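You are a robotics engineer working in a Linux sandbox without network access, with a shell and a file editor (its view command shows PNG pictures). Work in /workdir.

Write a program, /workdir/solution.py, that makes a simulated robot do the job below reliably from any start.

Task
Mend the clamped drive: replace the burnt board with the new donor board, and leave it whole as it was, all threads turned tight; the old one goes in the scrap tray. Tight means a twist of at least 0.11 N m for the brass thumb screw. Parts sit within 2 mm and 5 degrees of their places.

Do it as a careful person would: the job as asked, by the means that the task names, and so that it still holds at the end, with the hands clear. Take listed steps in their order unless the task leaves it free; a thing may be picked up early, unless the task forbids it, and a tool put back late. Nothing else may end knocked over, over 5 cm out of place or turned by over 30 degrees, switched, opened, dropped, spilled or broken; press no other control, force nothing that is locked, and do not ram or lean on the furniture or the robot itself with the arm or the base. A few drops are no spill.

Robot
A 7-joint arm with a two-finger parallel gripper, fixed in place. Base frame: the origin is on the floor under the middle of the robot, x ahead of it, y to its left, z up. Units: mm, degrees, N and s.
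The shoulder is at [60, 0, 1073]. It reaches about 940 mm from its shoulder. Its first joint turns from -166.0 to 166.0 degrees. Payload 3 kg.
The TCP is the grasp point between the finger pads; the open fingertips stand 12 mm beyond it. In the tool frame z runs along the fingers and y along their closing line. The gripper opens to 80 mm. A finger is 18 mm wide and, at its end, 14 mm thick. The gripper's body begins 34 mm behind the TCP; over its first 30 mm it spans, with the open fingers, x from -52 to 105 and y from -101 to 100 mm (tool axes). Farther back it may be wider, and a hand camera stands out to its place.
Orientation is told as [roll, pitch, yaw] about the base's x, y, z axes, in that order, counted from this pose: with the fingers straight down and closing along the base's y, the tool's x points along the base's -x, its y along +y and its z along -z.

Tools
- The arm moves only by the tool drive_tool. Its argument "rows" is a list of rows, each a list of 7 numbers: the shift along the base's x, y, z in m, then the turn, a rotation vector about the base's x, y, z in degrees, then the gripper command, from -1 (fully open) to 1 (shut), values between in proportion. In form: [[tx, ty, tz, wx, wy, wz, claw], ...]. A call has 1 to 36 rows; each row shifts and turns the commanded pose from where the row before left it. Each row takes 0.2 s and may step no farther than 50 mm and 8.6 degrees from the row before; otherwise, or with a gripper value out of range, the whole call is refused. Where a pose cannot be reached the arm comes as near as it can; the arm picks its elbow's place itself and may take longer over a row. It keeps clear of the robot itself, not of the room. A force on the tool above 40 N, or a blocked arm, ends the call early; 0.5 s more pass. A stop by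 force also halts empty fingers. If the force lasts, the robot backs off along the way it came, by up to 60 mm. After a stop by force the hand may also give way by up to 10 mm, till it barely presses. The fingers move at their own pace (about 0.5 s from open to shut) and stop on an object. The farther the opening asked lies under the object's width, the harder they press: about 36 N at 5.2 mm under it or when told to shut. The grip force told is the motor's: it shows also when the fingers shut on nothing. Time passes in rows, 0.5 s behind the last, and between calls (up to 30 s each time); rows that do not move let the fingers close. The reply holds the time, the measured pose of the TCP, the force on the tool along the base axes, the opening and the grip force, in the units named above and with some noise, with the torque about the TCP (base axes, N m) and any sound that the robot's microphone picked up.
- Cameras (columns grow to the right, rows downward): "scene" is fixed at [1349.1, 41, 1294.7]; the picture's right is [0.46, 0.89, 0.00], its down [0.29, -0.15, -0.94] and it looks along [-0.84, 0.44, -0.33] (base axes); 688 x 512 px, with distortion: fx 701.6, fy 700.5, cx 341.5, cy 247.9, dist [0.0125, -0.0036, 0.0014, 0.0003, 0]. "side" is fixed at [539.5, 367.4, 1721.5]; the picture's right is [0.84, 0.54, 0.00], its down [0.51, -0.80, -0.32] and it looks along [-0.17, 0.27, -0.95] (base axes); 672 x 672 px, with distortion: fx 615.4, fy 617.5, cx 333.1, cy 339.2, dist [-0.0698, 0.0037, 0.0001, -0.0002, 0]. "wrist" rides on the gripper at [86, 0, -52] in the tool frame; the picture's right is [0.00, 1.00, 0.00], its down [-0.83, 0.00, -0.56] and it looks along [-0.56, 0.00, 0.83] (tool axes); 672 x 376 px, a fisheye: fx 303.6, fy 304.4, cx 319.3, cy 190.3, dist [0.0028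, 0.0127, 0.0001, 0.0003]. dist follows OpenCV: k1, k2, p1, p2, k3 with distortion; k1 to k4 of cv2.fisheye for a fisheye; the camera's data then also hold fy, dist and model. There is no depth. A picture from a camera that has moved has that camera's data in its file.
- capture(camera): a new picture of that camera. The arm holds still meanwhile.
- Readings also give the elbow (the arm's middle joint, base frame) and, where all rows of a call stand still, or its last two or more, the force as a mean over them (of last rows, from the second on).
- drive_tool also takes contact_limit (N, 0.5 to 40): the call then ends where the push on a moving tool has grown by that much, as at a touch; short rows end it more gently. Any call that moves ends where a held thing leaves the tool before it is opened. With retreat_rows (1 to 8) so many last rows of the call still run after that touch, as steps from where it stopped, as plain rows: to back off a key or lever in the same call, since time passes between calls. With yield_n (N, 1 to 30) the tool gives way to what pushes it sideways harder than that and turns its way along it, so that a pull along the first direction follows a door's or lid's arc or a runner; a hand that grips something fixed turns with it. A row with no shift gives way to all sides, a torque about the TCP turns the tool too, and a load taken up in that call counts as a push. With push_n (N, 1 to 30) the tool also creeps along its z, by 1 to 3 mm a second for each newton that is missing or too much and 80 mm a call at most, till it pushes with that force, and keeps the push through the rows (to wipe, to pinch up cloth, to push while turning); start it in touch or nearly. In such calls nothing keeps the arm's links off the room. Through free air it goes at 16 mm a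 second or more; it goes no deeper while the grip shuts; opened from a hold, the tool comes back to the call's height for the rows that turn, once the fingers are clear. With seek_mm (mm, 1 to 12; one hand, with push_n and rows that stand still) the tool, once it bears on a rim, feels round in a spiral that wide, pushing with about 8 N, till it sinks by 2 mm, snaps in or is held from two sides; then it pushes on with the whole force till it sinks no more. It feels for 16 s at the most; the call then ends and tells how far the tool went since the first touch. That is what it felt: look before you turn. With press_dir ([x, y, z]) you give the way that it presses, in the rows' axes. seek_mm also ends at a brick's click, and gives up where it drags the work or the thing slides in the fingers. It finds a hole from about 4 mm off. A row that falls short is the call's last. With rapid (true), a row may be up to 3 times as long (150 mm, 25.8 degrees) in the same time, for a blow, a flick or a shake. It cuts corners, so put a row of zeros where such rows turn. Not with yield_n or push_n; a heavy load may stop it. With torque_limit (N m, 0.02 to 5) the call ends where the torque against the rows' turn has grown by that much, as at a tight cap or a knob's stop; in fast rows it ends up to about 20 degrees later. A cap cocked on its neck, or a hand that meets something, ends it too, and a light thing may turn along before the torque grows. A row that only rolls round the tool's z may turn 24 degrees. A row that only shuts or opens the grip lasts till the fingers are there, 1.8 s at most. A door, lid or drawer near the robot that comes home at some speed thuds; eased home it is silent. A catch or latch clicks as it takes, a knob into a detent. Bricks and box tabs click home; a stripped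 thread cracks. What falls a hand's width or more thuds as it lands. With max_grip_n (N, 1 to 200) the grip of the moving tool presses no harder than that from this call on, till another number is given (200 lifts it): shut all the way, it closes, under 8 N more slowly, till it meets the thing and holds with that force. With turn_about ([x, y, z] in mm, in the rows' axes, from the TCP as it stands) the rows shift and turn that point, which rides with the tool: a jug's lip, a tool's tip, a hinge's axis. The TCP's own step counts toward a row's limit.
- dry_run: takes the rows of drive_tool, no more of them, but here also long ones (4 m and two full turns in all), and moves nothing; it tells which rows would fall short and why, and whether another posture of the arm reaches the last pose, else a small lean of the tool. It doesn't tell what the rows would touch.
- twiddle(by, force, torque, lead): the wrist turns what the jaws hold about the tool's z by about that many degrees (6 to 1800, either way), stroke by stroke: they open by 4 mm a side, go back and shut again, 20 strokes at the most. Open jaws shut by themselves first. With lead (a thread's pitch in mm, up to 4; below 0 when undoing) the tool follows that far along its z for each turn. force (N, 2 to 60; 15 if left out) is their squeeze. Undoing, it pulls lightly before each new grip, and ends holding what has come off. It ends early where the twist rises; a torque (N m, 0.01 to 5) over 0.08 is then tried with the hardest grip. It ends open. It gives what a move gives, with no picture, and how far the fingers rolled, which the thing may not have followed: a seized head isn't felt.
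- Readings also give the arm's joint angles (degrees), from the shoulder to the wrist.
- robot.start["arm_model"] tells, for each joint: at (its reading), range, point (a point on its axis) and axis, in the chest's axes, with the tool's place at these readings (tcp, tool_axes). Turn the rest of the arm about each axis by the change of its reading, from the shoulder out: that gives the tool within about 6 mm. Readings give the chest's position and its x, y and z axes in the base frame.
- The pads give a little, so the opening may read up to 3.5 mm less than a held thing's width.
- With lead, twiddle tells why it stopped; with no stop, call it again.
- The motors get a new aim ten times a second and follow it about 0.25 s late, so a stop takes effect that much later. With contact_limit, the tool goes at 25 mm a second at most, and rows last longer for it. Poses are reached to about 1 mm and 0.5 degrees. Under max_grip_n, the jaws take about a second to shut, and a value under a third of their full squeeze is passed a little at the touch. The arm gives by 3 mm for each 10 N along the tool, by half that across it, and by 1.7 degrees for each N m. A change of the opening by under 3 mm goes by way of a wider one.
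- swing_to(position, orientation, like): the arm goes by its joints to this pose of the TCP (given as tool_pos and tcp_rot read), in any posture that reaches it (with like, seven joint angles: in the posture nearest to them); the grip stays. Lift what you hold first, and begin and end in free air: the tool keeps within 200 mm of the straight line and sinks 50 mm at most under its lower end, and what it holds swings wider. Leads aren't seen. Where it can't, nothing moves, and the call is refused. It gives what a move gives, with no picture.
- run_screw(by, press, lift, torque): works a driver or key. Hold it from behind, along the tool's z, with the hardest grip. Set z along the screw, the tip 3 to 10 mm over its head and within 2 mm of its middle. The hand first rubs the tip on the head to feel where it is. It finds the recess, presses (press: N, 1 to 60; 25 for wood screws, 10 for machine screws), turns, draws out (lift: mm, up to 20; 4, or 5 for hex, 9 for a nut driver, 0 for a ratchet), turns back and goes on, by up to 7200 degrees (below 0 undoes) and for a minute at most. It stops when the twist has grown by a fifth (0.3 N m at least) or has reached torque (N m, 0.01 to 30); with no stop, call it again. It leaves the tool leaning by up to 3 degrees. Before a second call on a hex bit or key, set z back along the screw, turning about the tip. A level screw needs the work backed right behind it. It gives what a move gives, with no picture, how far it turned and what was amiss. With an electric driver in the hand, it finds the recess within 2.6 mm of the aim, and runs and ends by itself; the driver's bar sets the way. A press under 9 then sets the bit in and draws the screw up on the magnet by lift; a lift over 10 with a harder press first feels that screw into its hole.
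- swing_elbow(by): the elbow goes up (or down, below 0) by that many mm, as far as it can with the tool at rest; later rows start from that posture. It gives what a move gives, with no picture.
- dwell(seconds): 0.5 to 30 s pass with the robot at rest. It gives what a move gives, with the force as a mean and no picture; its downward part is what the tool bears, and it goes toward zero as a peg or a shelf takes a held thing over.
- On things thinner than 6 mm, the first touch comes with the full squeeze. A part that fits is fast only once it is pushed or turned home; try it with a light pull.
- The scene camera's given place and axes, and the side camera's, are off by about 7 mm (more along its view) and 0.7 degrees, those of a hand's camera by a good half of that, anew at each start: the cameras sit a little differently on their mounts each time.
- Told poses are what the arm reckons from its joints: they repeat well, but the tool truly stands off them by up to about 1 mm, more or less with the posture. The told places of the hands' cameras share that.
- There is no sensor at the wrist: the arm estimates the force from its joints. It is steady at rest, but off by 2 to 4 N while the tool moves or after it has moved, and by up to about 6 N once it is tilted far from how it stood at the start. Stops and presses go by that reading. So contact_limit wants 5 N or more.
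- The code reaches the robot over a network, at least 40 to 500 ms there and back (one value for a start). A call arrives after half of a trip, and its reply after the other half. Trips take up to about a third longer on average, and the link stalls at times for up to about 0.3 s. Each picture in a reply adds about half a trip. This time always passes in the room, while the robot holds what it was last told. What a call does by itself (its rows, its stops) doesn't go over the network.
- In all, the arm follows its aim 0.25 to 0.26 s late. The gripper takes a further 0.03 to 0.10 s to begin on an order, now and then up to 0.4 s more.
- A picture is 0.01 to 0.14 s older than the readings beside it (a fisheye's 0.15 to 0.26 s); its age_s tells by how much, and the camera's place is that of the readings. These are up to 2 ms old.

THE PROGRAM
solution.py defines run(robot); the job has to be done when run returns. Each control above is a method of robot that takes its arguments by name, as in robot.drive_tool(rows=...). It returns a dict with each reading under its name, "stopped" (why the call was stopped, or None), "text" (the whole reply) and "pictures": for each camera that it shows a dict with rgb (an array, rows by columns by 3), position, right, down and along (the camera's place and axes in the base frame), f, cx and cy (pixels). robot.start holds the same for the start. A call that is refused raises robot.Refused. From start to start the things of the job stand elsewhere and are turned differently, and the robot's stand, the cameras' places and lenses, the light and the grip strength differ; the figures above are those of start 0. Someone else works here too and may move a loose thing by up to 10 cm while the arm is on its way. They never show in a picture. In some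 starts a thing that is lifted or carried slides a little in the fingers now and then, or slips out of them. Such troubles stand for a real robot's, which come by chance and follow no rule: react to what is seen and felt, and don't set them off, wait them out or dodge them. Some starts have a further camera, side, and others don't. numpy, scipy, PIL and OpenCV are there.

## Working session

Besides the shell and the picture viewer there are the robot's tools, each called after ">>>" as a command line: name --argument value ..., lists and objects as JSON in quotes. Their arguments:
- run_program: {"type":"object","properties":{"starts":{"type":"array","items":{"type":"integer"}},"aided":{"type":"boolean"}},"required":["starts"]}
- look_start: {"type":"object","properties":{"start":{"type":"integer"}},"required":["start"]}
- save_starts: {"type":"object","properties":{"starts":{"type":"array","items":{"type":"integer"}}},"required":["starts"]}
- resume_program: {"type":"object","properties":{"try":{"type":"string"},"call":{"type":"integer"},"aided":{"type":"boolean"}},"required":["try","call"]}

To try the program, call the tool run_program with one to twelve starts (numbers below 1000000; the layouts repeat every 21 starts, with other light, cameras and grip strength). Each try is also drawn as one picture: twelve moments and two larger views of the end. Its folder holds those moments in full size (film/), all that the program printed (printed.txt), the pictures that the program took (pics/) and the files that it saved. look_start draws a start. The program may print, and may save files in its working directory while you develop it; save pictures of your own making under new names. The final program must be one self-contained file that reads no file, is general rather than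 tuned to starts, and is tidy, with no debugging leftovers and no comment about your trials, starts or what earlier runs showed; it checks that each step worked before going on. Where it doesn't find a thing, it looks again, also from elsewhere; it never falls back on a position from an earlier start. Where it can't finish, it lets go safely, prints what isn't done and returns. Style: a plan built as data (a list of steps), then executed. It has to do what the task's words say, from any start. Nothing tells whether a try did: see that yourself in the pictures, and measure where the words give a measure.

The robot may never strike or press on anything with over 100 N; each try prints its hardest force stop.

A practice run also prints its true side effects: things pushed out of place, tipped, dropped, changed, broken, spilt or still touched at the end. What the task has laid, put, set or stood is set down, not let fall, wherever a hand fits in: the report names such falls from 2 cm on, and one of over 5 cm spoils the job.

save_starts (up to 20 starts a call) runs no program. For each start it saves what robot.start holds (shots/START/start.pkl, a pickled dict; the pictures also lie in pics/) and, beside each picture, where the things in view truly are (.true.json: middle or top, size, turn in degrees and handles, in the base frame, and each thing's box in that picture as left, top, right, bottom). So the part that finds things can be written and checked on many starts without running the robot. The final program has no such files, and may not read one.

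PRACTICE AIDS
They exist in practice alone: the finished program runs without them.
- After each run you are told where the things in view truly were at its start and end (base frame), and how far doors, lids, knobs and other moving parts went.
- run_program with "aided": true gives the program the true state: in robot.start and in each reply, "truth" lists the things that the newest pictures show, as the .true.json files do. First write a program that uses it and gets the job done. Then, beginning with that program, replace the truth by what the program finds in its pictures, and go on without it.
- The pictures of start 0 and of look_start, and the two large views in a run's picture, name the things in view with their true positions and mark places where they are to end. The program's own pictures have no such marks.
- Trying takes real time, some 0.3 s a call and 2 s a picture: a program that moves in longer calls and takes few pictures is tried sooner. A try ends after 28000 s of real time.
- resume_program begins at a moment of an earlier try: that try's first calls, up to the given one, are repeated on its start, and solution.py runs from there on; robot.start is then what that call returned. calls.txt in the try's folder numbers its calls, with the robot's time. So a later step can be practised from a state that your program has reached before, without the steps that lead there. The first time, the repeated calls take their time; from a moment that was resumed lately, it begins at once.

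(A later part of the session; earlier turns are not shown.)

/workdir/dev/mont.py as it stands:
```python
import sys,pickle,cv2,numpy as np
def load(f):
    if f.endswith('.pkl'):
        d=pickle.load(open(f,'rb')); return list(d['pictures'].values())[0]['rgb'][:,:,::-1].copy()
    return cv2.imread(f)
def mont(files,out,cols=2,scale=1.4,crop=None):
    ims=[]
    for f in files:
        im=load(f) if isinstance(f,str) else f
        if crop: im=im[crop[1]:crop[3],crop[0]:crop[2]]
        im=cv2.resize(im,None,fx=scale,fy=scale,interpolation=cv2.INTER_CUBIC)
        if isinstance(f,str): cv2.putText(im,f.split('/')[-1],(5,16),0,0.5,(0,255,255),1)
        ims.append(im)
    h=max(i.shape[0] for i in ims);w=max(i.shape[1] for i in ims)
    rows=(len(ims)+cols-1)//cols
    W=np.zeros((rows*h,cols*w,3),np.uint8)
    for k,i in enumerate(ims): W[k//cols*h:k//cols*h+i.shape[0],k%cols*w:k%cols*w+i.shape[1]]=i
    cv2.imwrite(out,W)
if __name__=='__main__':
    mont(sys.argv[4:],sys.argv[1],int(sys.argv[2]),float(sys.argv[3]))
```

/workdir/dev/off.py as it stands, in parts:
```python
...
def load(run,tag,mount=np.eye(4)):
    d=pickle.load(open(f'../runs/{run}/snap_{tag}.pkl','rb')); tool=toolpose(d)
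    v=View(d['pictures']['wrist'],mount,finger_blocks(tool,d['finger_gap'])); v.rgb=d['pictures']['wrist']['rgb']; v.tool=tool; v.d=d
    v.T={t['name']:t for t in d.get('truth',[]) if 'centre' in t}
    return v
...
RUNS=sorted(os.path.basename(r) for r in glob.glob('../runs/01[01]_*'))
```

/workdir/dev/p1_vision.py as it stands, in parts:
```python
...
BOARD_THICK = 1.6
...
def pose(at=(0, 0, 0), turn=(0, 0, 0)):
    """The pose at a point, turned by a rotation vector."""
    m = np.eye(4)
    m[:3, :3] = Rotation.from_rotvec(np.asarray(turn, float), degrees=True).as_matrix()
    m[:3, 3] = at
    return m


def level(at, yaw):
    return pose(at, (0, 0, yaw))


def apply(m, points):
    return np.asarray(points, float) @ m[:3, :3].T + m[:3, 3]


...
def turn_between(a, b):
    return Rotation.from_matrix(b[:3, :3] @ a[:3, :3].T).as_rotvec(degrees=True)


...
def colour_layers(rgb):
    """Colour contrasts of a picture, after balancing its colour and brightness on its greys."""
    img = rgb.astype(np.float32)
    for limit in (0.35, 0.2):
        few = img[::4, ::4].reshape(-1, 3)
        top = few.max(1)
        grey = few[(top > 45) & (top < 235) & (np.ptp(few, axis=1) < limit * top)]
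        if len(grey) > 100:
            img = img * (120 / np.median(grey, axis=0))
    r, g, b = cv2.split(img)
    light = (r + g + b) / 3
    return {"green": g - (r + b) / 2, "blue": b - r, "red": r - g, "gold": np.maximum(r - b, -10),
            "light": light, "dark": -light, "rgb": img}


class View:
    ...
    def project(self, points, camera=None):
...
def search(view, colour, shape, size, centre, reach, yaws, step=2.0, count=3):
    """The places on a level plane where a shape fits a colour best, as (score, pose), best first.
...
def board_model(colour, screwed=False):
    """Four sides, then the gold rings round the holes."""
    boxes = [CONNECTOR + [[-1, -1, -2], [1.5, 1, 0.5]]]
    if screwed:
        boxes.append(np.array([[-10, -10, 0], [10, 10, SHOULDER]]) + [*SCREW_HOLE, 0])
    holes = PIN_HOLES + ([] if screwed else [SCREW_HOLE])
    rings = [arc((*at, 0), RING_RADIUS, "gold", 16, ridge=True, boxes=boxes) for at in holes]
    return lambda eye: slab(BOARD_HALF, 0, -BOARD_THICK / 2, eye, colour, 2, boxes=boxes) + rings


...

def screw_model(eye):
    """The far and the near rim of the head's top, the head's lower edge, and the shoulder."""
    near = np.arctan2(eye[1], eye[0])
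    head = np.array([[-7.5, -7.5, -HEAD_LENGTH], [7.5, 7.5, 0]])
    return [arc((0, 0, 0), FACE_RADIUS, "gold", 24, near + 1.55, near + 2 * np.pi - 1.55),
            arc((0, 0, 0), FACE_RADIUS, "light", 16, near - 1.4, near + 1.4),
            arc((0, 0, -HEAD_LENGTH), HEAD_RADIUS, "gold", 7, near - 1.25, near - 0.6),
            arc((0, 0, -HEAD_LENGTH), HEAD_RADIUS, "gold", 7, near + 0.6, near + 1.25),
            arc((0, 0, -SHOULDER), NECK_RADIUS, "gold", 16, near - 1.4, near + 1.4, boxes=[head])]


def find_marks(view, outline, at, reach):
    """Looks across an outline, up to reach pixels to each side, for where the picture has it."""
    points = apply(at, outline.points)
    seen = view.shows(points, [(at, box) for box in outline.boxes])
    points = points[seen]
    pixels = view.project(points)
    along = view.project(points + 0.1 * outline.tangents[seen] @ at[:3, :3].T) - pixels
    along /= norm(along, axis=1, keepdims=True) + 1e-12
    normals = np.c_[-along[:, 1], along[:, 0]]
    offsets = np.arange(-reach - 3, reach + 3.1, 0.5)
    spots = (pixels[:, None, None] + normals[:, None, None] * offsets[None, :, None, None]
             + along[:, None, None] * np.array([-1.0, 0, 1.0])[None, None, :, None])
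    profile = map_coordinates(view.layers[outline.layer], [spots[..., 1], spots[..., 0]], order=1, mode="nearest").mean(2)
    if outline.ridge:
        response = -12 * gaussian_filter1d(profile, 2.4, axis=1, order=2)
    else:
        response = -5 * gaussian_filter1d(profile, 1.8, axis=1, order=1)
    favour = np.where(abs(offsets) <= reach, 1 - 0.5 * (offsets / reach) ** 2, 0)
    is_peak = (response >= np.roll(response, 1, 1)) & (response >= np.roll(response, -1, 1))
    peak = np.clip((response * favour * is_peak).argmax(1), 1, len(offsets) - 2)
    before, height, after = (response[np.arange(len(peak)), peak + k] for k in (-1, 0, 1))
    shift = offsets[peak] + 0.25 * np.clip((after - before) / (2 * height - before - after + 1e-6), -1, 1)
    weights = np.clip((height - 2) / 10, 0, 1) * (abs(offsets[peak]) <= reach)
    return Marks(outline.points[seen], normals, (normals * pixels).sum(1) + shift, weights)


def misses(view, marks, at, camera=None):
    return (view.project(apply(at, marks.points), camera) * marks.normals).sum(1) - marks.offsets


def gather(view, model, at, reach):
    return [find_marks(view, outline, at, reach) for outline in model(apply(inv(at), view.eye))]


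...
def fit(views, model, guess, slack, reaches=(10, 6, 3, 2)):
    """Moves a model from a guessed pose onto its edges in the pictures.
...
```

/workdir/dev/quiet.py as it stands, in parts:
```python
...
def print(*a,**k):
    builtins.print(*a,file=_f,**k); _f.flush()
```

View /workdir/pics/m.png

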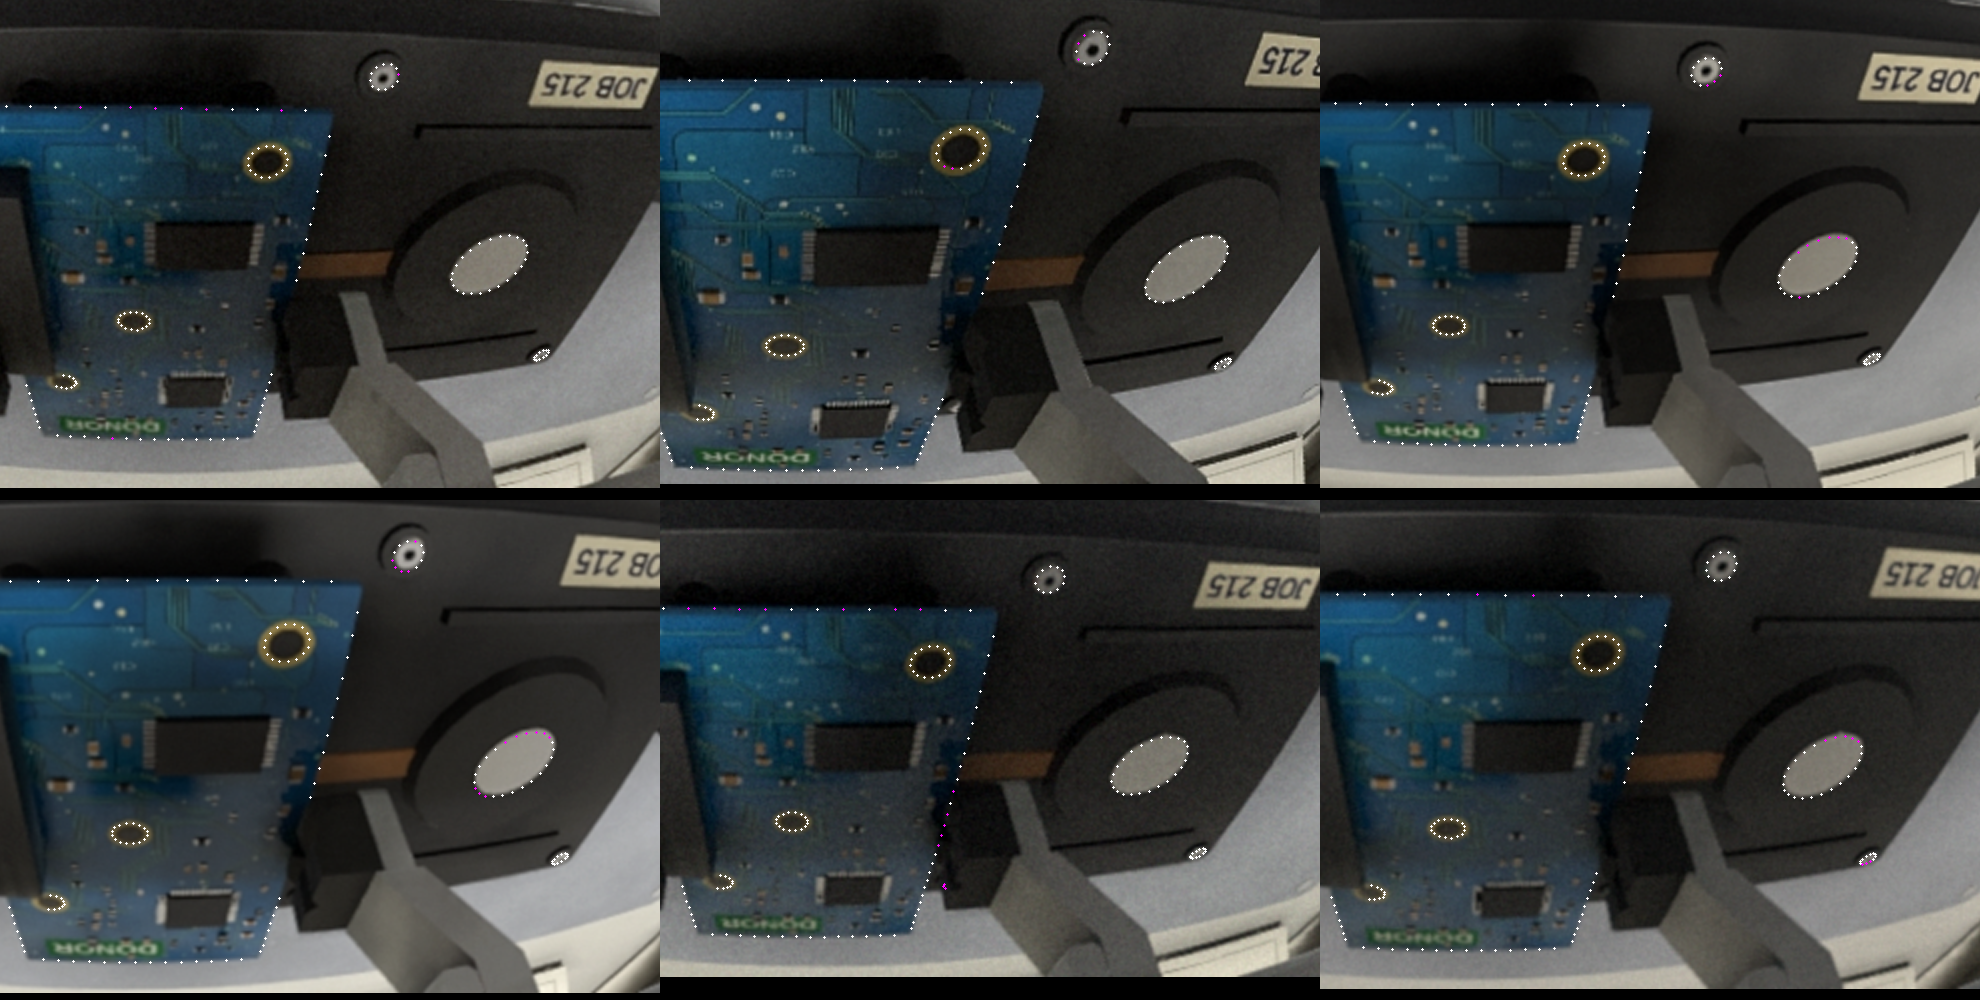

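```bash
cd /workdir/dev; cat > t11.py <<'E'
from off import *
C=pickle.load(open('calib.pkl','rb'))
E={}
for r in RUNS:
    mount,at,off=C[r]
    for t in ('s1','s2','r3','r4','r5'):
        v=load(r,t,mount); v.blocks=[]; S=v.T['brass thumb screw']; g=pose(np.array(S['centre'])+off+[0,0,12])
        f=fit([v],screw_model,g,[3,3,3,5,0.5,0],reaches=(6,4,3,2))
        mid=apply(f.pose,[0,0,-12])-apply(g,[0,0,-12])
        E.setdefault(t,[]).append(np.r_[mid,turn_between(g,f.pose)[0],S['tilt'],f.shares])
for t in ('r3','r4'): print(t); print(np.array(E[t]))
for t in E: print(t,np.mean(E[t],0),np.std(E[t],0)[:3])
st=pickle.load(open('../shots/0/start.pkl','rb'))
print([j['range'] for j in st['arm_model']['joints']] if 'joints' in st['arm_model'] else st['arm_model'])
for s in range(0,20,2):
    st=pickle.load(open(f'../shots/{s}/start.pkl','rb')); print(st['tool_pos'],st['tcp_rot'],st['joint angles'],list(st['pictures']))
r=RUNS[0]; mount,at,off=C[r]
ims=[]
for t in ('c1','c4','b3'):
    v=load(r,t,mount); im=cv2.resize(np.clip(v.layers['rgb'][:,:,::-1]*1.8,0,255).astype(np.uint8),None,fx=8,fy=8,interpolation=cv2.INTER_CUBIC)
    for z in (0,2,4,6):
        p=v.project(apply(at,[-17,-38,z])); cv2.circle(im,tuple(np.round((p+0.5)*8-0.5).astype(int)),2,(0,0,255),-1)
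    c=(v.project(apply(at,[-17,-38,0]))*8).astype(int); ims.append(im[c[1]-200:c[1]+200,c[0]-200:c[0]+200])
mont(ims,'../pics/m.png',3,1)
E
python t11.py
```

```text
r3
[[ 0.33  1.29 -0.73 -0.17  0.    1.    0.75  1.    1.    1.  ]
 [-0.44  0.71 -0.59 -0.2   0.    1.    0.94  1.    1.    1.  ]
 [ 0.46  1.44 -0.95 -0.24  0.    1.    0.94  1.    1.    1.  ]
 [ 0.45  1.06 -0.62 -0.36  0.    1.    0.81  1.    1.    1.  ]
 [ 0.59  1.2  -0.52 -0.31  0.    1.    1.    1.    1.    0.75]
 [-0.33  1.75 -0.94 -0.    0.    1.    0.94  1.    0.86  0.94]
 [-0.51  1.3  -1.12  3.27  4.    1.    0.81  1.    1.    1.  ]
 [ 0.42  0.88 -0.81 -0.03  0.    1.    0.75  1.    0.86  1.  ]
 [-0.39  0.88 -0.64  2.8   3.    1.    0.88  1.    1.    1.  ]
 [-0.28  1.57 -1.24  0.03  1.    1.    0.88  1.    1.    0.88]
 [ 0.4   1.56 -1.58  0.43  1.    1.    0.88  1.    1.    1.  ]
 [-0.03  1.1  -1.56 -0.26  0.    1.    0.94  1.    1.    1.  ]
 [ 0.47  0.95 -0.72 -0.45  0.    1.    0.88  1.    1.    1.  ]
 [ 0.27  0.49 -0.48 -0.07  0.    1.    0.94  1.    1.    1.  ]]
r4
[[-0.12  0.45 -0.6  -0.64  0.    1.    0.75  1.    1.    1.  ]
 [-0.28  1.23 -0.14 -0.55  0.    1.    1.    0.86  1.    1.  ]
 [-0.16  1.23 -0.51 -0.07  0.    1.    1.    0.86  1.    0.94]
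 [ 0.4   0.   -0.48 -0.57  0.    1.    0.75  1.    1.    1.  ]
 [-0.29  1.38 -0.78 -0.57  0.    1.    1.    0.71  1.    1.  ]
 [-0.37  1.47 -0.95  0.15  0.    1.    0.94  0.71  0.86  1.  ]
 [-0.2   0.64 -0.81  2.92  3.    1.    0.81  1.    1.    0.88]
 [-0.46  0.57 -0.88 -0.41  0.    1.    0.75  0.86  1.    1.  ]
 [ 0.43  0.46  0.04  2.55  3.    1.    0.88  1.    1.    1.  ]
 [ 0.33  1.84 -0.82  0.07  1.    1.    0.81  0.71  1.    0.94]
 [ 0.29  0.99 -1.19  0.59  2.    1.    0.88  1.    1.    0.94]
 [ 0.1   1.25 -1.29 -0.67  1.    1.    0.94  1.    1.    1.  ]
 [ 0.08  0.45  0.24 -2.    1.    1.    0.94  1.    1.    0.88]
 [ 0.04  0.03 -0.72 -0.58  0.    1.    0.94  0.57  1.    1.  ]]
s1 [ 0.11  0.43 -0.59 -0.24  1.07  1.    0.87  0.94  0.47  0.96] [0.28 0.48 0.27]
s2 [ 0.05  0.4  -0.27  0.01  1.    1.    0.84  0.97  0.98  1.  ] [0.35 0.39 0.35]
r3 [ 0.1   1.16 -0.89  0.32  0.64  1.    0.88  1.    0.98  0.97] [0.39 0.34 0.35]
r4 [-0.02  0.86 -0.63  0.02  0.79  1.    0.88  0.88  0.99  0.97] [0.29 0.54 0.42]
r5 [ 0.18 -0.24  0.21 -1.08  0.21  1.    0.88  0.89  0.9   0.4 ] [0.31 0.72 0.41]
{'at': [58.07, -13.01, 0.6, 138.2, 0.2, 54.8, 58.62], 'range': [[-164.0, 164.0], [-99.0, 99.0], [-164.0, 164.0], [6.0, 174.0], [-164.0, 164.0], [-33.0, 179.0], [-209.0, 119.0]], 'point': [[60.0, 0.0, 0.0], [60.0, 0.0, 0.0], [22.4, -60.4, 307.9], [64.2, 8.3, 326.5], [252.5, 316.7, 172.5], [252.5, 316.7, 172.5], [298.3, 391.8, 65.5]], 'axis': [[0.0, 0.0, 1.0], [-0.8487, 0.5289, 0.0], [-0.119, -0.191, 0.9743], [-0.854, 0.5202, -0.0024], [0.4263, 0.6972, -0.5764], [-0.853, 0.5219, 0.0005], [-0.0004, 0.0003, -1.0]], 'slides': [False, False, False, False, False, False, False], 'tcp': [298.3, 391.9, -34.5], 'tool_axes': [[-1.0, 0.0015, 0.0004], [0.0014, 1.0, 0.0003], [-0.0004, 0.0003, -1.0]]}
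[298.3, 391.7, 1038.5] [0.0, 0.0, -0.1] [58.1, -13.0, 0.6, 138.2, 0.2, 54.8, 58.6] ['scene', 'wrist', 'side']
[-1.0, 413.2, 1013.1] [0.1, 0.0, -0.1] [55.0, -24.5, 42.8, 146.7, 20.5, 53.5, 82.7] ['scene', 'wrist', 'side']
[402.7, 270.9, 1089.7] [0.1, 0.0, -0.4] [36.9, -20.1, 1.2, 137.2, 0.6, 62.8, 38.2] ['scene', 'wrist', 'side']
[134.2, 352.3, 1064.3] [0.0, 0.0, 0.0] [78.0, -33.4, 0.1, 151.9, 0.1, 61.4, 78.0] ['scene', 'wrist', 'side']
[-42.2, 400.8, 1024.6] [0.0, 0.0, 0.0] [72.9, -23.1, 30.8, 146.8, 14.3, 54.2, 93.1] ['scene', 'wrist', 'side']
[-9.0, 411.9, 1005.1] [0.1, 0.1, 0.0] [58.1, -22.9, 41.2, 147.4, 19.1, 51.7, 84.9] ['scene', 'wrist', 'side']
[343.1, 404.6, 1001.8] [0.0, 0.0, 0.0] [54.1, -4.1, 0.9, 134.4, 0.1, 49.8, 55.0] ['scene', 'wrist', 'side']
[265.4, 480.2, 1023.9] [0.0, 0.0, 0.0] [65.1, -1.3, 1.7, 127.4, 0.1, 53.8, 66.8] ['scene', 'wrist', 'side']
[107.6, 429.4, 1058.2] [0.1, 0.2, -0.3] [75.3, -19.3, 7.9, 141.1, 3.3, 58.1, 81.3] ['scene', 'wrist', 'side']
[384.9, 406.4, 1006.3] [0.0, 0.0, 0.0] [51.1, -0.2, 0.3, 129.0, 0.0, 51.2, 51.4] ['scene', 'wrist', 'side']
```

View /workdir/pics/m.png

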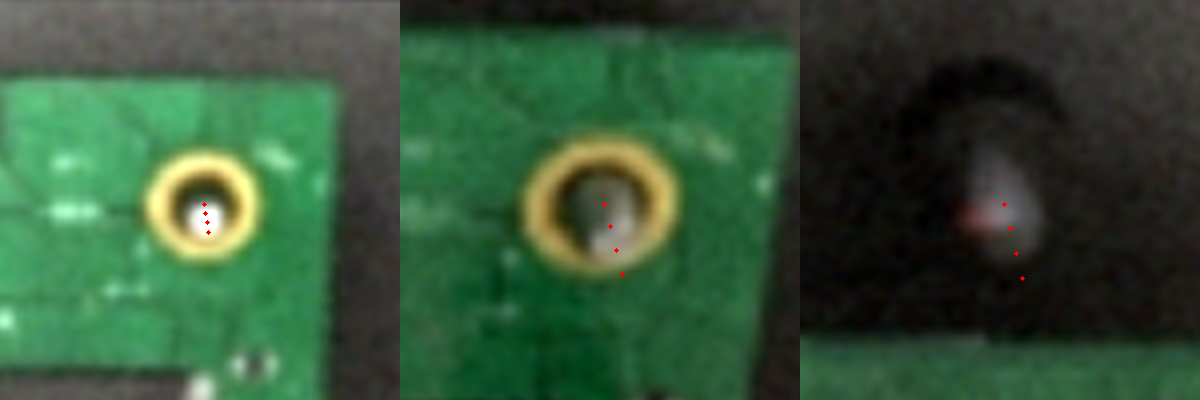

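```bash
cd /workdir/dev; python - <<'E'
s=open('p1_vision.py').read()
s=s.replace('''"gold": np.maximum(r - b, -10),
            "light": light,''','''"brass": r - b,
            "gold": np.maximum(r - b, -10), "light": light,''')
a=s.index("def screw_model"); b=s.index("def find_marks")
s=s[:a]+s[a:b].replace('"gold"','"brass"')+s[b:]
s=s.replace("-BOARD_THICK / 2, eye","-0.3, eye")
open('p1_vision.py','w').write(s)
E
python t11.py | grep -E '^(s1|s2|r3 |r4 |r5)'
cat > t12.py <<'E'
from off import *
C=pickle.load(open('calib.pkl','rb')); E={}
for r in RUNS:
    mount,at,off=C[r]
    for t,n,m,dz in [('s2','screw rest',rest_model,-7),('s3','screw rest',rest_model,-7),('c2','screw rest',rest_model,-7),('over','screw rest',rest_model,-7),('over','scrap tray',tray_model,-11),('b4','scrap tray',tray_model,-11),('b5','scrap tray',tray_model,-11),('d6','donor board',board_model('blue'),-2.4),('d2','donor board',board_model('blue'),-2.4)]:
        v=load(r,t,mount); T=v.T.get(n)
        if T is None or T['tilt']: continue
        g=level(np.array(T['centre'])+off+[0,0,dz],T['yaw'])
        E.setdefault(t+n,[]).append([np.median(misses(v,k,g)) if len(k.points)>3 else np.nan for k in gather(v,m,g,5)])
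import warnings; warnings.simplefilter('ignore')
for k in E: print(k,np.nanmedian(E[k],0),np.nanstd(E[k],0))
E
python t12.py
```

```text
s1 [ 0.11  0.43 -0.59 -0.24  1.07  1.    0.87  0.94  0.47  0.96] [0.28 0.48 0.27]
s2 [ 0.05  0.4  -0.27  0.01  1.    1.    0.84  0.97  0.98  1.  ] [0.35 0.39 0.35]
r3 [ 0.1   0.58 -0.58 -0.03  0.64  1.    0.88  0.96  0.98  0.96] [0.38 0.32 0.35]
r4 [-0.03  0.62 -0.5  -0.01  0.79  1.    0.88  0.88  0.99  0.97] [0.29 0.48 0.42]
r5 [ 0.17 -0.24  0.24 -0.95  0.21  1.    0.88  0.89  0.9   0.4 ] [0.31 0.68 0.41]
s2screw rest [0.01 0.8  0.66 0.74] [0.35 0.38 0.39 0.47]
s3screw rest [0.24 0.82 0.68 0.82] [0.43 0.59 0.53 0.59]
c2screw rest [ 0.07 -0.28   nan  1.47] [1.19 0.51  nan 0.54]
overscrew rest [-0.18  0.04  0.19 -0.01] [0.46 0.35 0.36 0.39]
overscrap tray [ 0.44  0.48 -2.1  -0.34] [0.31 0.79 0.83 0.93]
b4scrap tray [ 1.44  1.19  0.94 -1.29] [0.5  1.22 0.76 0.52]
b5scrap tray [ 0.77  0.87  1.02 -0.36] [0.53 0.25 0.46 0.51]
d6donor board [ 0.16  0.51  0.82 -2.49  0.05  1.08  0.35] [0.66 1.   0.73 1.36 0.18 0.54 0.16]
d2donor board [-0.57 -0.01  0.29 -0.72  0.27  0.67  0.46] [0.58 0.26 0.73 0.54 0.13 0.08 0.09]
```

```bash
cd /workdir; grep -hE "^(touch|parked|tray|seat|tip|undo|do up|lift)" runs/011_start{6,8,11}/log.txt | cut -c1-260; grep -h TEXT runs/011_start*/log.txt | sort | uniq -c | sort -rn | cut -c1-200 | head -20; cd dev; python - <<'E'
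from off import *
import re
C=pickle.load(open('calib.pkl','rb'))
for r in RUNS:
    L=open(f'../runs/{r}/'+('log.txt' if r[:3]=='011' else 'printed.txt')).read().split('\n')
    z=lambda k:[float(re.search(r'\[([^\]]*)\]',l).group(1).split(',')[2]) for l in L if l.startswith(k)][-1]
    o=C[r][2][2]
    v=load(r,'r5',C[r][0]); r2=load(r,'r2',C[r][0])
    print(r,'%.1f park %.1f seat %.1f tip %.1f undo %.1f'%(o,z('parked')-o,z('seat')-o,z('tip')-o,z('undo')-o),v.T['brass thumb screw']['centre'][2], [l for l in L if l.startswith('  hard')][-1])
E
```

```text
undo t 84.5 [447.2, 633.3, 810.4] [0.3, 0.4, -99.8] F [0.3, 0.6, -1.2] M [0.07, -0.1, 0.05] gap 27.7 0.0 stop None pics []
undo t 140.5 [447.8, 633.5, 817.6] [-0.1, 0.8, -90.0] F [1.4, -0.2, -1.1] M [0.09, 0.1, -0.03] gap 16.7 41.9 stop it has come off its thread and is still held pics []
lift t 141.3 [447.2, 632.3, 834.9] [-0.2, 0.8, -90.0] F [0.6, 0.3, -0.9] M [0.08, 0.19, 0.08] gap 16.7 42.2 stop None pics []
parked t 154.2 [379.3, 490.5, 788.1] [0.2, 0.1, 89.8] F [-0.4, -0.3, 0.6] M [0.33, 0.15, 0.22] gap 16.7 42.5 stop stopped in row 7: the force on the tool changed by as much as was asked; the commanded pose now lies on the row's line, as far along as the tool g
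touch t 162.9 [444.8, 635.4, 794.8] [0.0, 0.0, 90.0] F [0.3, 0.2, -0.2] M [0.17, 0.23, 0.12] gap 61.6 0.3 stop stopped in row 8: the force on the tool changed by as much as was asked; the commanded pose now lies on the row's line, as far along as the tool got 
tray t 176.5 [578.1, 540.8, 768.6] [0.0, 0.0, 90.0] F [0.3, -0.3, 0.9] M [0.12, 0.08, 0.1] gap 49.3 22.2 stop stopped in row 13: the force on the tool changed by as much as was asked; the commanded pose now lies on the row's line, as far along as the tool got 
seat t 196.7 [445.4, 635.1, 796.4] [0.0, 0.0, 90.0] F [0.0, -0.2, 0.5] M [0.26, 0.23, 0.12] gap 49.3 24.6 stop stopped in row 7: the force on the tool changed by as much as was asked; the commanded pose now lies on the row's line, as far along as the tool got 
tip t 213.7 [447.1, 633.5, 811.1] [0.1, 0.4, 90.0] F [-0.3, -0.3, 0.1] M [0.07, 0.12, 0.17] gap 16.7 41.7 stop stopped in row 5: the force on the tool changed by as much as was asked; the commanded pose now lies on the row's line, as far along as the tool got 
do up t 274.2 [446.9, 633.2, 809.0] [0.3, 0.3, -50.8] F [0.7, 0.0, 1.0] M [0.16, 0.15, -0.01] gap 27.9 0.0 stop None pics []
do up t 325.8 [447.2, 632.8, 807.7] [0.0, -0.7, 91.8] F [-0.1, -0.3, -0.9] M [0.33, 0.16, -0.01] gap 27.7 0.1 stop the twist at the wrist rose to the torque asked for pics []
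undo t 81.1 [397.4, 632.6, 810.5] [0.1, -0.2, -89.8] F [-0.3, 0.0, 0.4] M [-0.15, -0.14, 0.07] gap 27.6 0.0 stop None pics []
undo t 124.3 [397.2, 632.6, 816.6] [0.1, 0.0, -79.8] F [-0.8, -0.9, 0.3] M [0.02, -0.16, 0.03] gap 16.7 43.6 stop it has come off its thread and is still held pics []
lift t 125.1 [396.6, 632.0, 834.8] [0.1, -0.1, -79.9] F [-0.4, 1.6, 1.5] M [-0.34, 0.0, 0.06] gap 16.7 44.7 stop None pics []
parked t 137.5 [330.5, 490.0, 787.3] [0.0, 0.0, 90.1] F [-0.9, 0.4, 1.1] M [-0.05, -0.03, 0.2] gap 16.7 43.6 stop stopped in row 6: the force on the tool changed by as much as was asked; the commanded pose now lies on the row's line, as far along as the tool g
touch t 145.9 [395.8, 635.2, 794.1] [0.1, 0.0, 90.1] F [0.0, 0.0, 1.5] M [-0.17, -0.06, 0.09] gap 61.7 0.1 stop stopped in row 9: the force on the tool changed by as much as was asked; the commanded pose now lies on the row's line, as far along as the tool got
tray t 159.5 [527.0, 541.1, 768.2] [0.1, -0.1, 90.2] F [0.2, 0.9, 0.8] M [-0.04, -0.12, -0.17] gap 49.3 21.0 stop stopped in row 14: the force on the tool changed by as much as was asked; the commanded pose now lies on the row's line, as far along as the tool 
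seat t 179.1 [395.2, 635.7, 795.9] [0.1, 0.0, 90.3] F [-0.3, 0.2, 1.5] M [-0.11, 0.0, -0.02] gap 49.3 26.0 stop stopped in row 7: the force on the tool changed by as much as was asked; the commanded pose now lies on the row's line, as far along as the tool got
tip t 195.4 [397.4, 633.1, 811.0] [-0.1, 0.1, 90.0] F [0.2, 0.1, 2.1] M [-0.28, -0.07, 0.15] gap 16.7 44.3 stop stopped in row 6: the force on the tool changed by as much as was asked; the commanded pose now lies on the row's line, as far along as the tool got
do up t 255.3 [397.5, 632.6, 808.5] [0.1, 0.5, -61.0] F [1.3, 0.3, 0.2] M [-0.05, 0.16, 0.0] gap 27.0 0.1 stop None pics []
do up t 298.9 [397.0, 632.3, 807.3] [0.0, -0.5, 59.1] F [0.9, 0.3, -0.9] M [-0.09, 0.07, 0.04] gap 27.6 0.1 stop the twist at the wrist rose to the torque asked for pics []
undo t 87.2 [447.8, 633.3, 809.2] [0.1, 0.4, -89.3] F [0.3, -0.9, -0.7] M [0.14, 0.29, 0.06] gap 27.7 0.1 stop None pics []
undo t 144.8 [447.2, 632.2, 815.1] [0.0, -0.2, -89.0] F [1.1, -0.7, -0.9] M [0.01, 0.35, 0.0] gap 16.8 32.7 stop it has come off its thread and is still held pics []
lift t 145.8 [447.7, 632.3, 834.4] [-0.1, -0.2, -89.0] F [0.6, -0.3, -1.5] M [0.03, 0.18, -0.1] gap 16.8 32.9 stop None pics []
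parked t 159.9 [381.1, 491.1, 785.6] [0.0, -0.2, 89.8] F [-1.6, -1.0, 0.9] M [-0.06, 0.18, 0.0] gap 16.8 33.6 stop stopped in row 7: the force on the tool changed by as much as was asked; the commanded pose now lies on the row's line, as far along as the tool 
touch t 169.8 [444.2, 635.5, 795.1] [-0.1, -0.3, 90.3] F [-0.4, -0.6, -0.4] M [0.0, 0.28, 0.08] gap 61.7 0.0 stop stopped in row 9: the force on the tool changed by as much as was asked; the commanded pose now lies on the row's line, as far along as the tool g
tray t 185.0 [577.8, 540.1, 768.8] [0.0, -0.1, 89.9] F [0.2, -0.6, 0.8] M [0.04, 0.04, -0.01] gap 49.2 23.2 stop stopped in row 13: the force on the tool changed by as much as was asked; the commanded pose now lies on the row's line, as far along as the tool g
seat t 207.9 [446.2, 634.7, 796.7] [-0.1, 0.1, 90.0] F [0.5, -0.9, 0.0] M [0.17, 0.28, -0.04] gap 49.2 23.1 stop stopped in row 7: the force on the tool changed by as much as was asked; the commanded pose now lies on the row's line, as far along as the tool go
tip t 227.4 [448.0, 632.4, 811.2] [0.0, 0.1, 90.0] F [0.0, 0.7, 0.7] M [-0.11, 0.34, 0.15] gap 16.5 47.5 stop stopped in row 5: the force on the tool changed by as much as was asked; the commanded pose now lies on the row's line, as far along as the tool got p
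do up t 287.7 [448.2, 632.5, 810.2] [0.2, -0.3, -50.8] F [-0.8, -1.3, -0.8] M [0.0, 0.14, 0.1] gap 28.1 0.1 stop None pics []
do up t 332.8 [448.2, 633.0, 809.9] [-0.1, -0.3, 41.9] F [2.2, -2.8, -0.7] M [0.29, 0.43, 0.06] gap 27.4 0.0 stop the twist at the wrist rose to the torque asked for pics []
      8    TEXT stopped: it has come off its thread and is still held
      7    TEXT stopped: the twist at the wrist rose to the torque asked for
      6    TEXT fingers rolled: -900.0
      5    TEXT fingers rolled: -720.0
      3    TEXT fingers rolled: 1040.0
      3    TEXT fingers rolled: 1030.0
      2    TEXT stopped in row 3: the held thing left the tool; the commanded pose is now the measured one
      1    TEXT stopped: the grip shut on nothing
      1    TEXT fingers rolled: 570.0
      1    TEXT fingers rolled: 456.0
      1    TEXT fingers rolled: 442.0
      1    TEXT fingers rolled: 441.0
      1    TEXT fingers rolled: 440.0
      1    TEXT fingers rolled: 416.0
      1    TEXT fingers rolled: 415.0
      1    TEXT fingers rolled: 150.0
      1    TEXT fingers rolled: 1050.0
      1    TEXT fingers rolled: -910.0
      1    TEXT fingers rolled: -890.0
      1    TEXT fingers rolled: -730.0
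010_start1 0.6 park 787.2 seat 796.5 tip 810.5 undo 817.0 797.0   hard -43.0 39.1 0.27
010_start2 0.0 park 786.6 seat 796.4 tip 810.9 undo 816.7 797.0   hard -42.0 39.0 0.09
010_start3 -1.0 park 791.3 seat 796.7 tip 810.9 undo 820.2 797.0   hard -42.0 37.1 0.25
010_start4 0.8 park 785.6 seat 795.0 tip 809.6 undo 815.2 797.0   hard 140.0 48.4 0.24
010_start5 -0.1 park 787.3 seat 795.7 tip 811.7 undo 816.5 797.0   hard -45.0 43.0 0.05
010_start9 -0.8 park 787.9 seat 797.5 tip 813.6 undo 817.1 799.0   hard -180.0 50.0 0.38
011_start10 -1.0 park 790.4 seat 797.4 tip 813.0 undo 819.9 797.0   hard -47.0 41.7 0.09
011_start11 0.9 park 784.7 seat 795.8 tip 810.3 undo 814.2 797.0   hard -42.0 47.4 0.13
011_start12 0.0 park 787.0 seat 795.3 tip 811.8 undo 816.1 797.0   hard -47.0 39.1 0.07
011_start13 0.3 park 785.3 seat 795.7 tip 813.0 undo 815.5 799.0   hard -173.0 35.7 0.39
011_start14 0.3 park 786.7 seat 796.6 tip 810.8 undo 816.6 797.0   hard 132.0 39.0 0.11
011_start6 0.6 park 787.5 seat 795.8 tip 810.5 undo 817.0 797.0   hard -47.0 41.5 0.22
011_start7 -0.0 park 791.7 seat 809.1 tip 826.6 undo 817.5 813.0   hard -56.0 31.4 -0.04
011_start8 -0.1 park 787.4 seat 796.0 tip 811.1 undo 816.7 797.0   hard 135.0 44.1 0.21
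```

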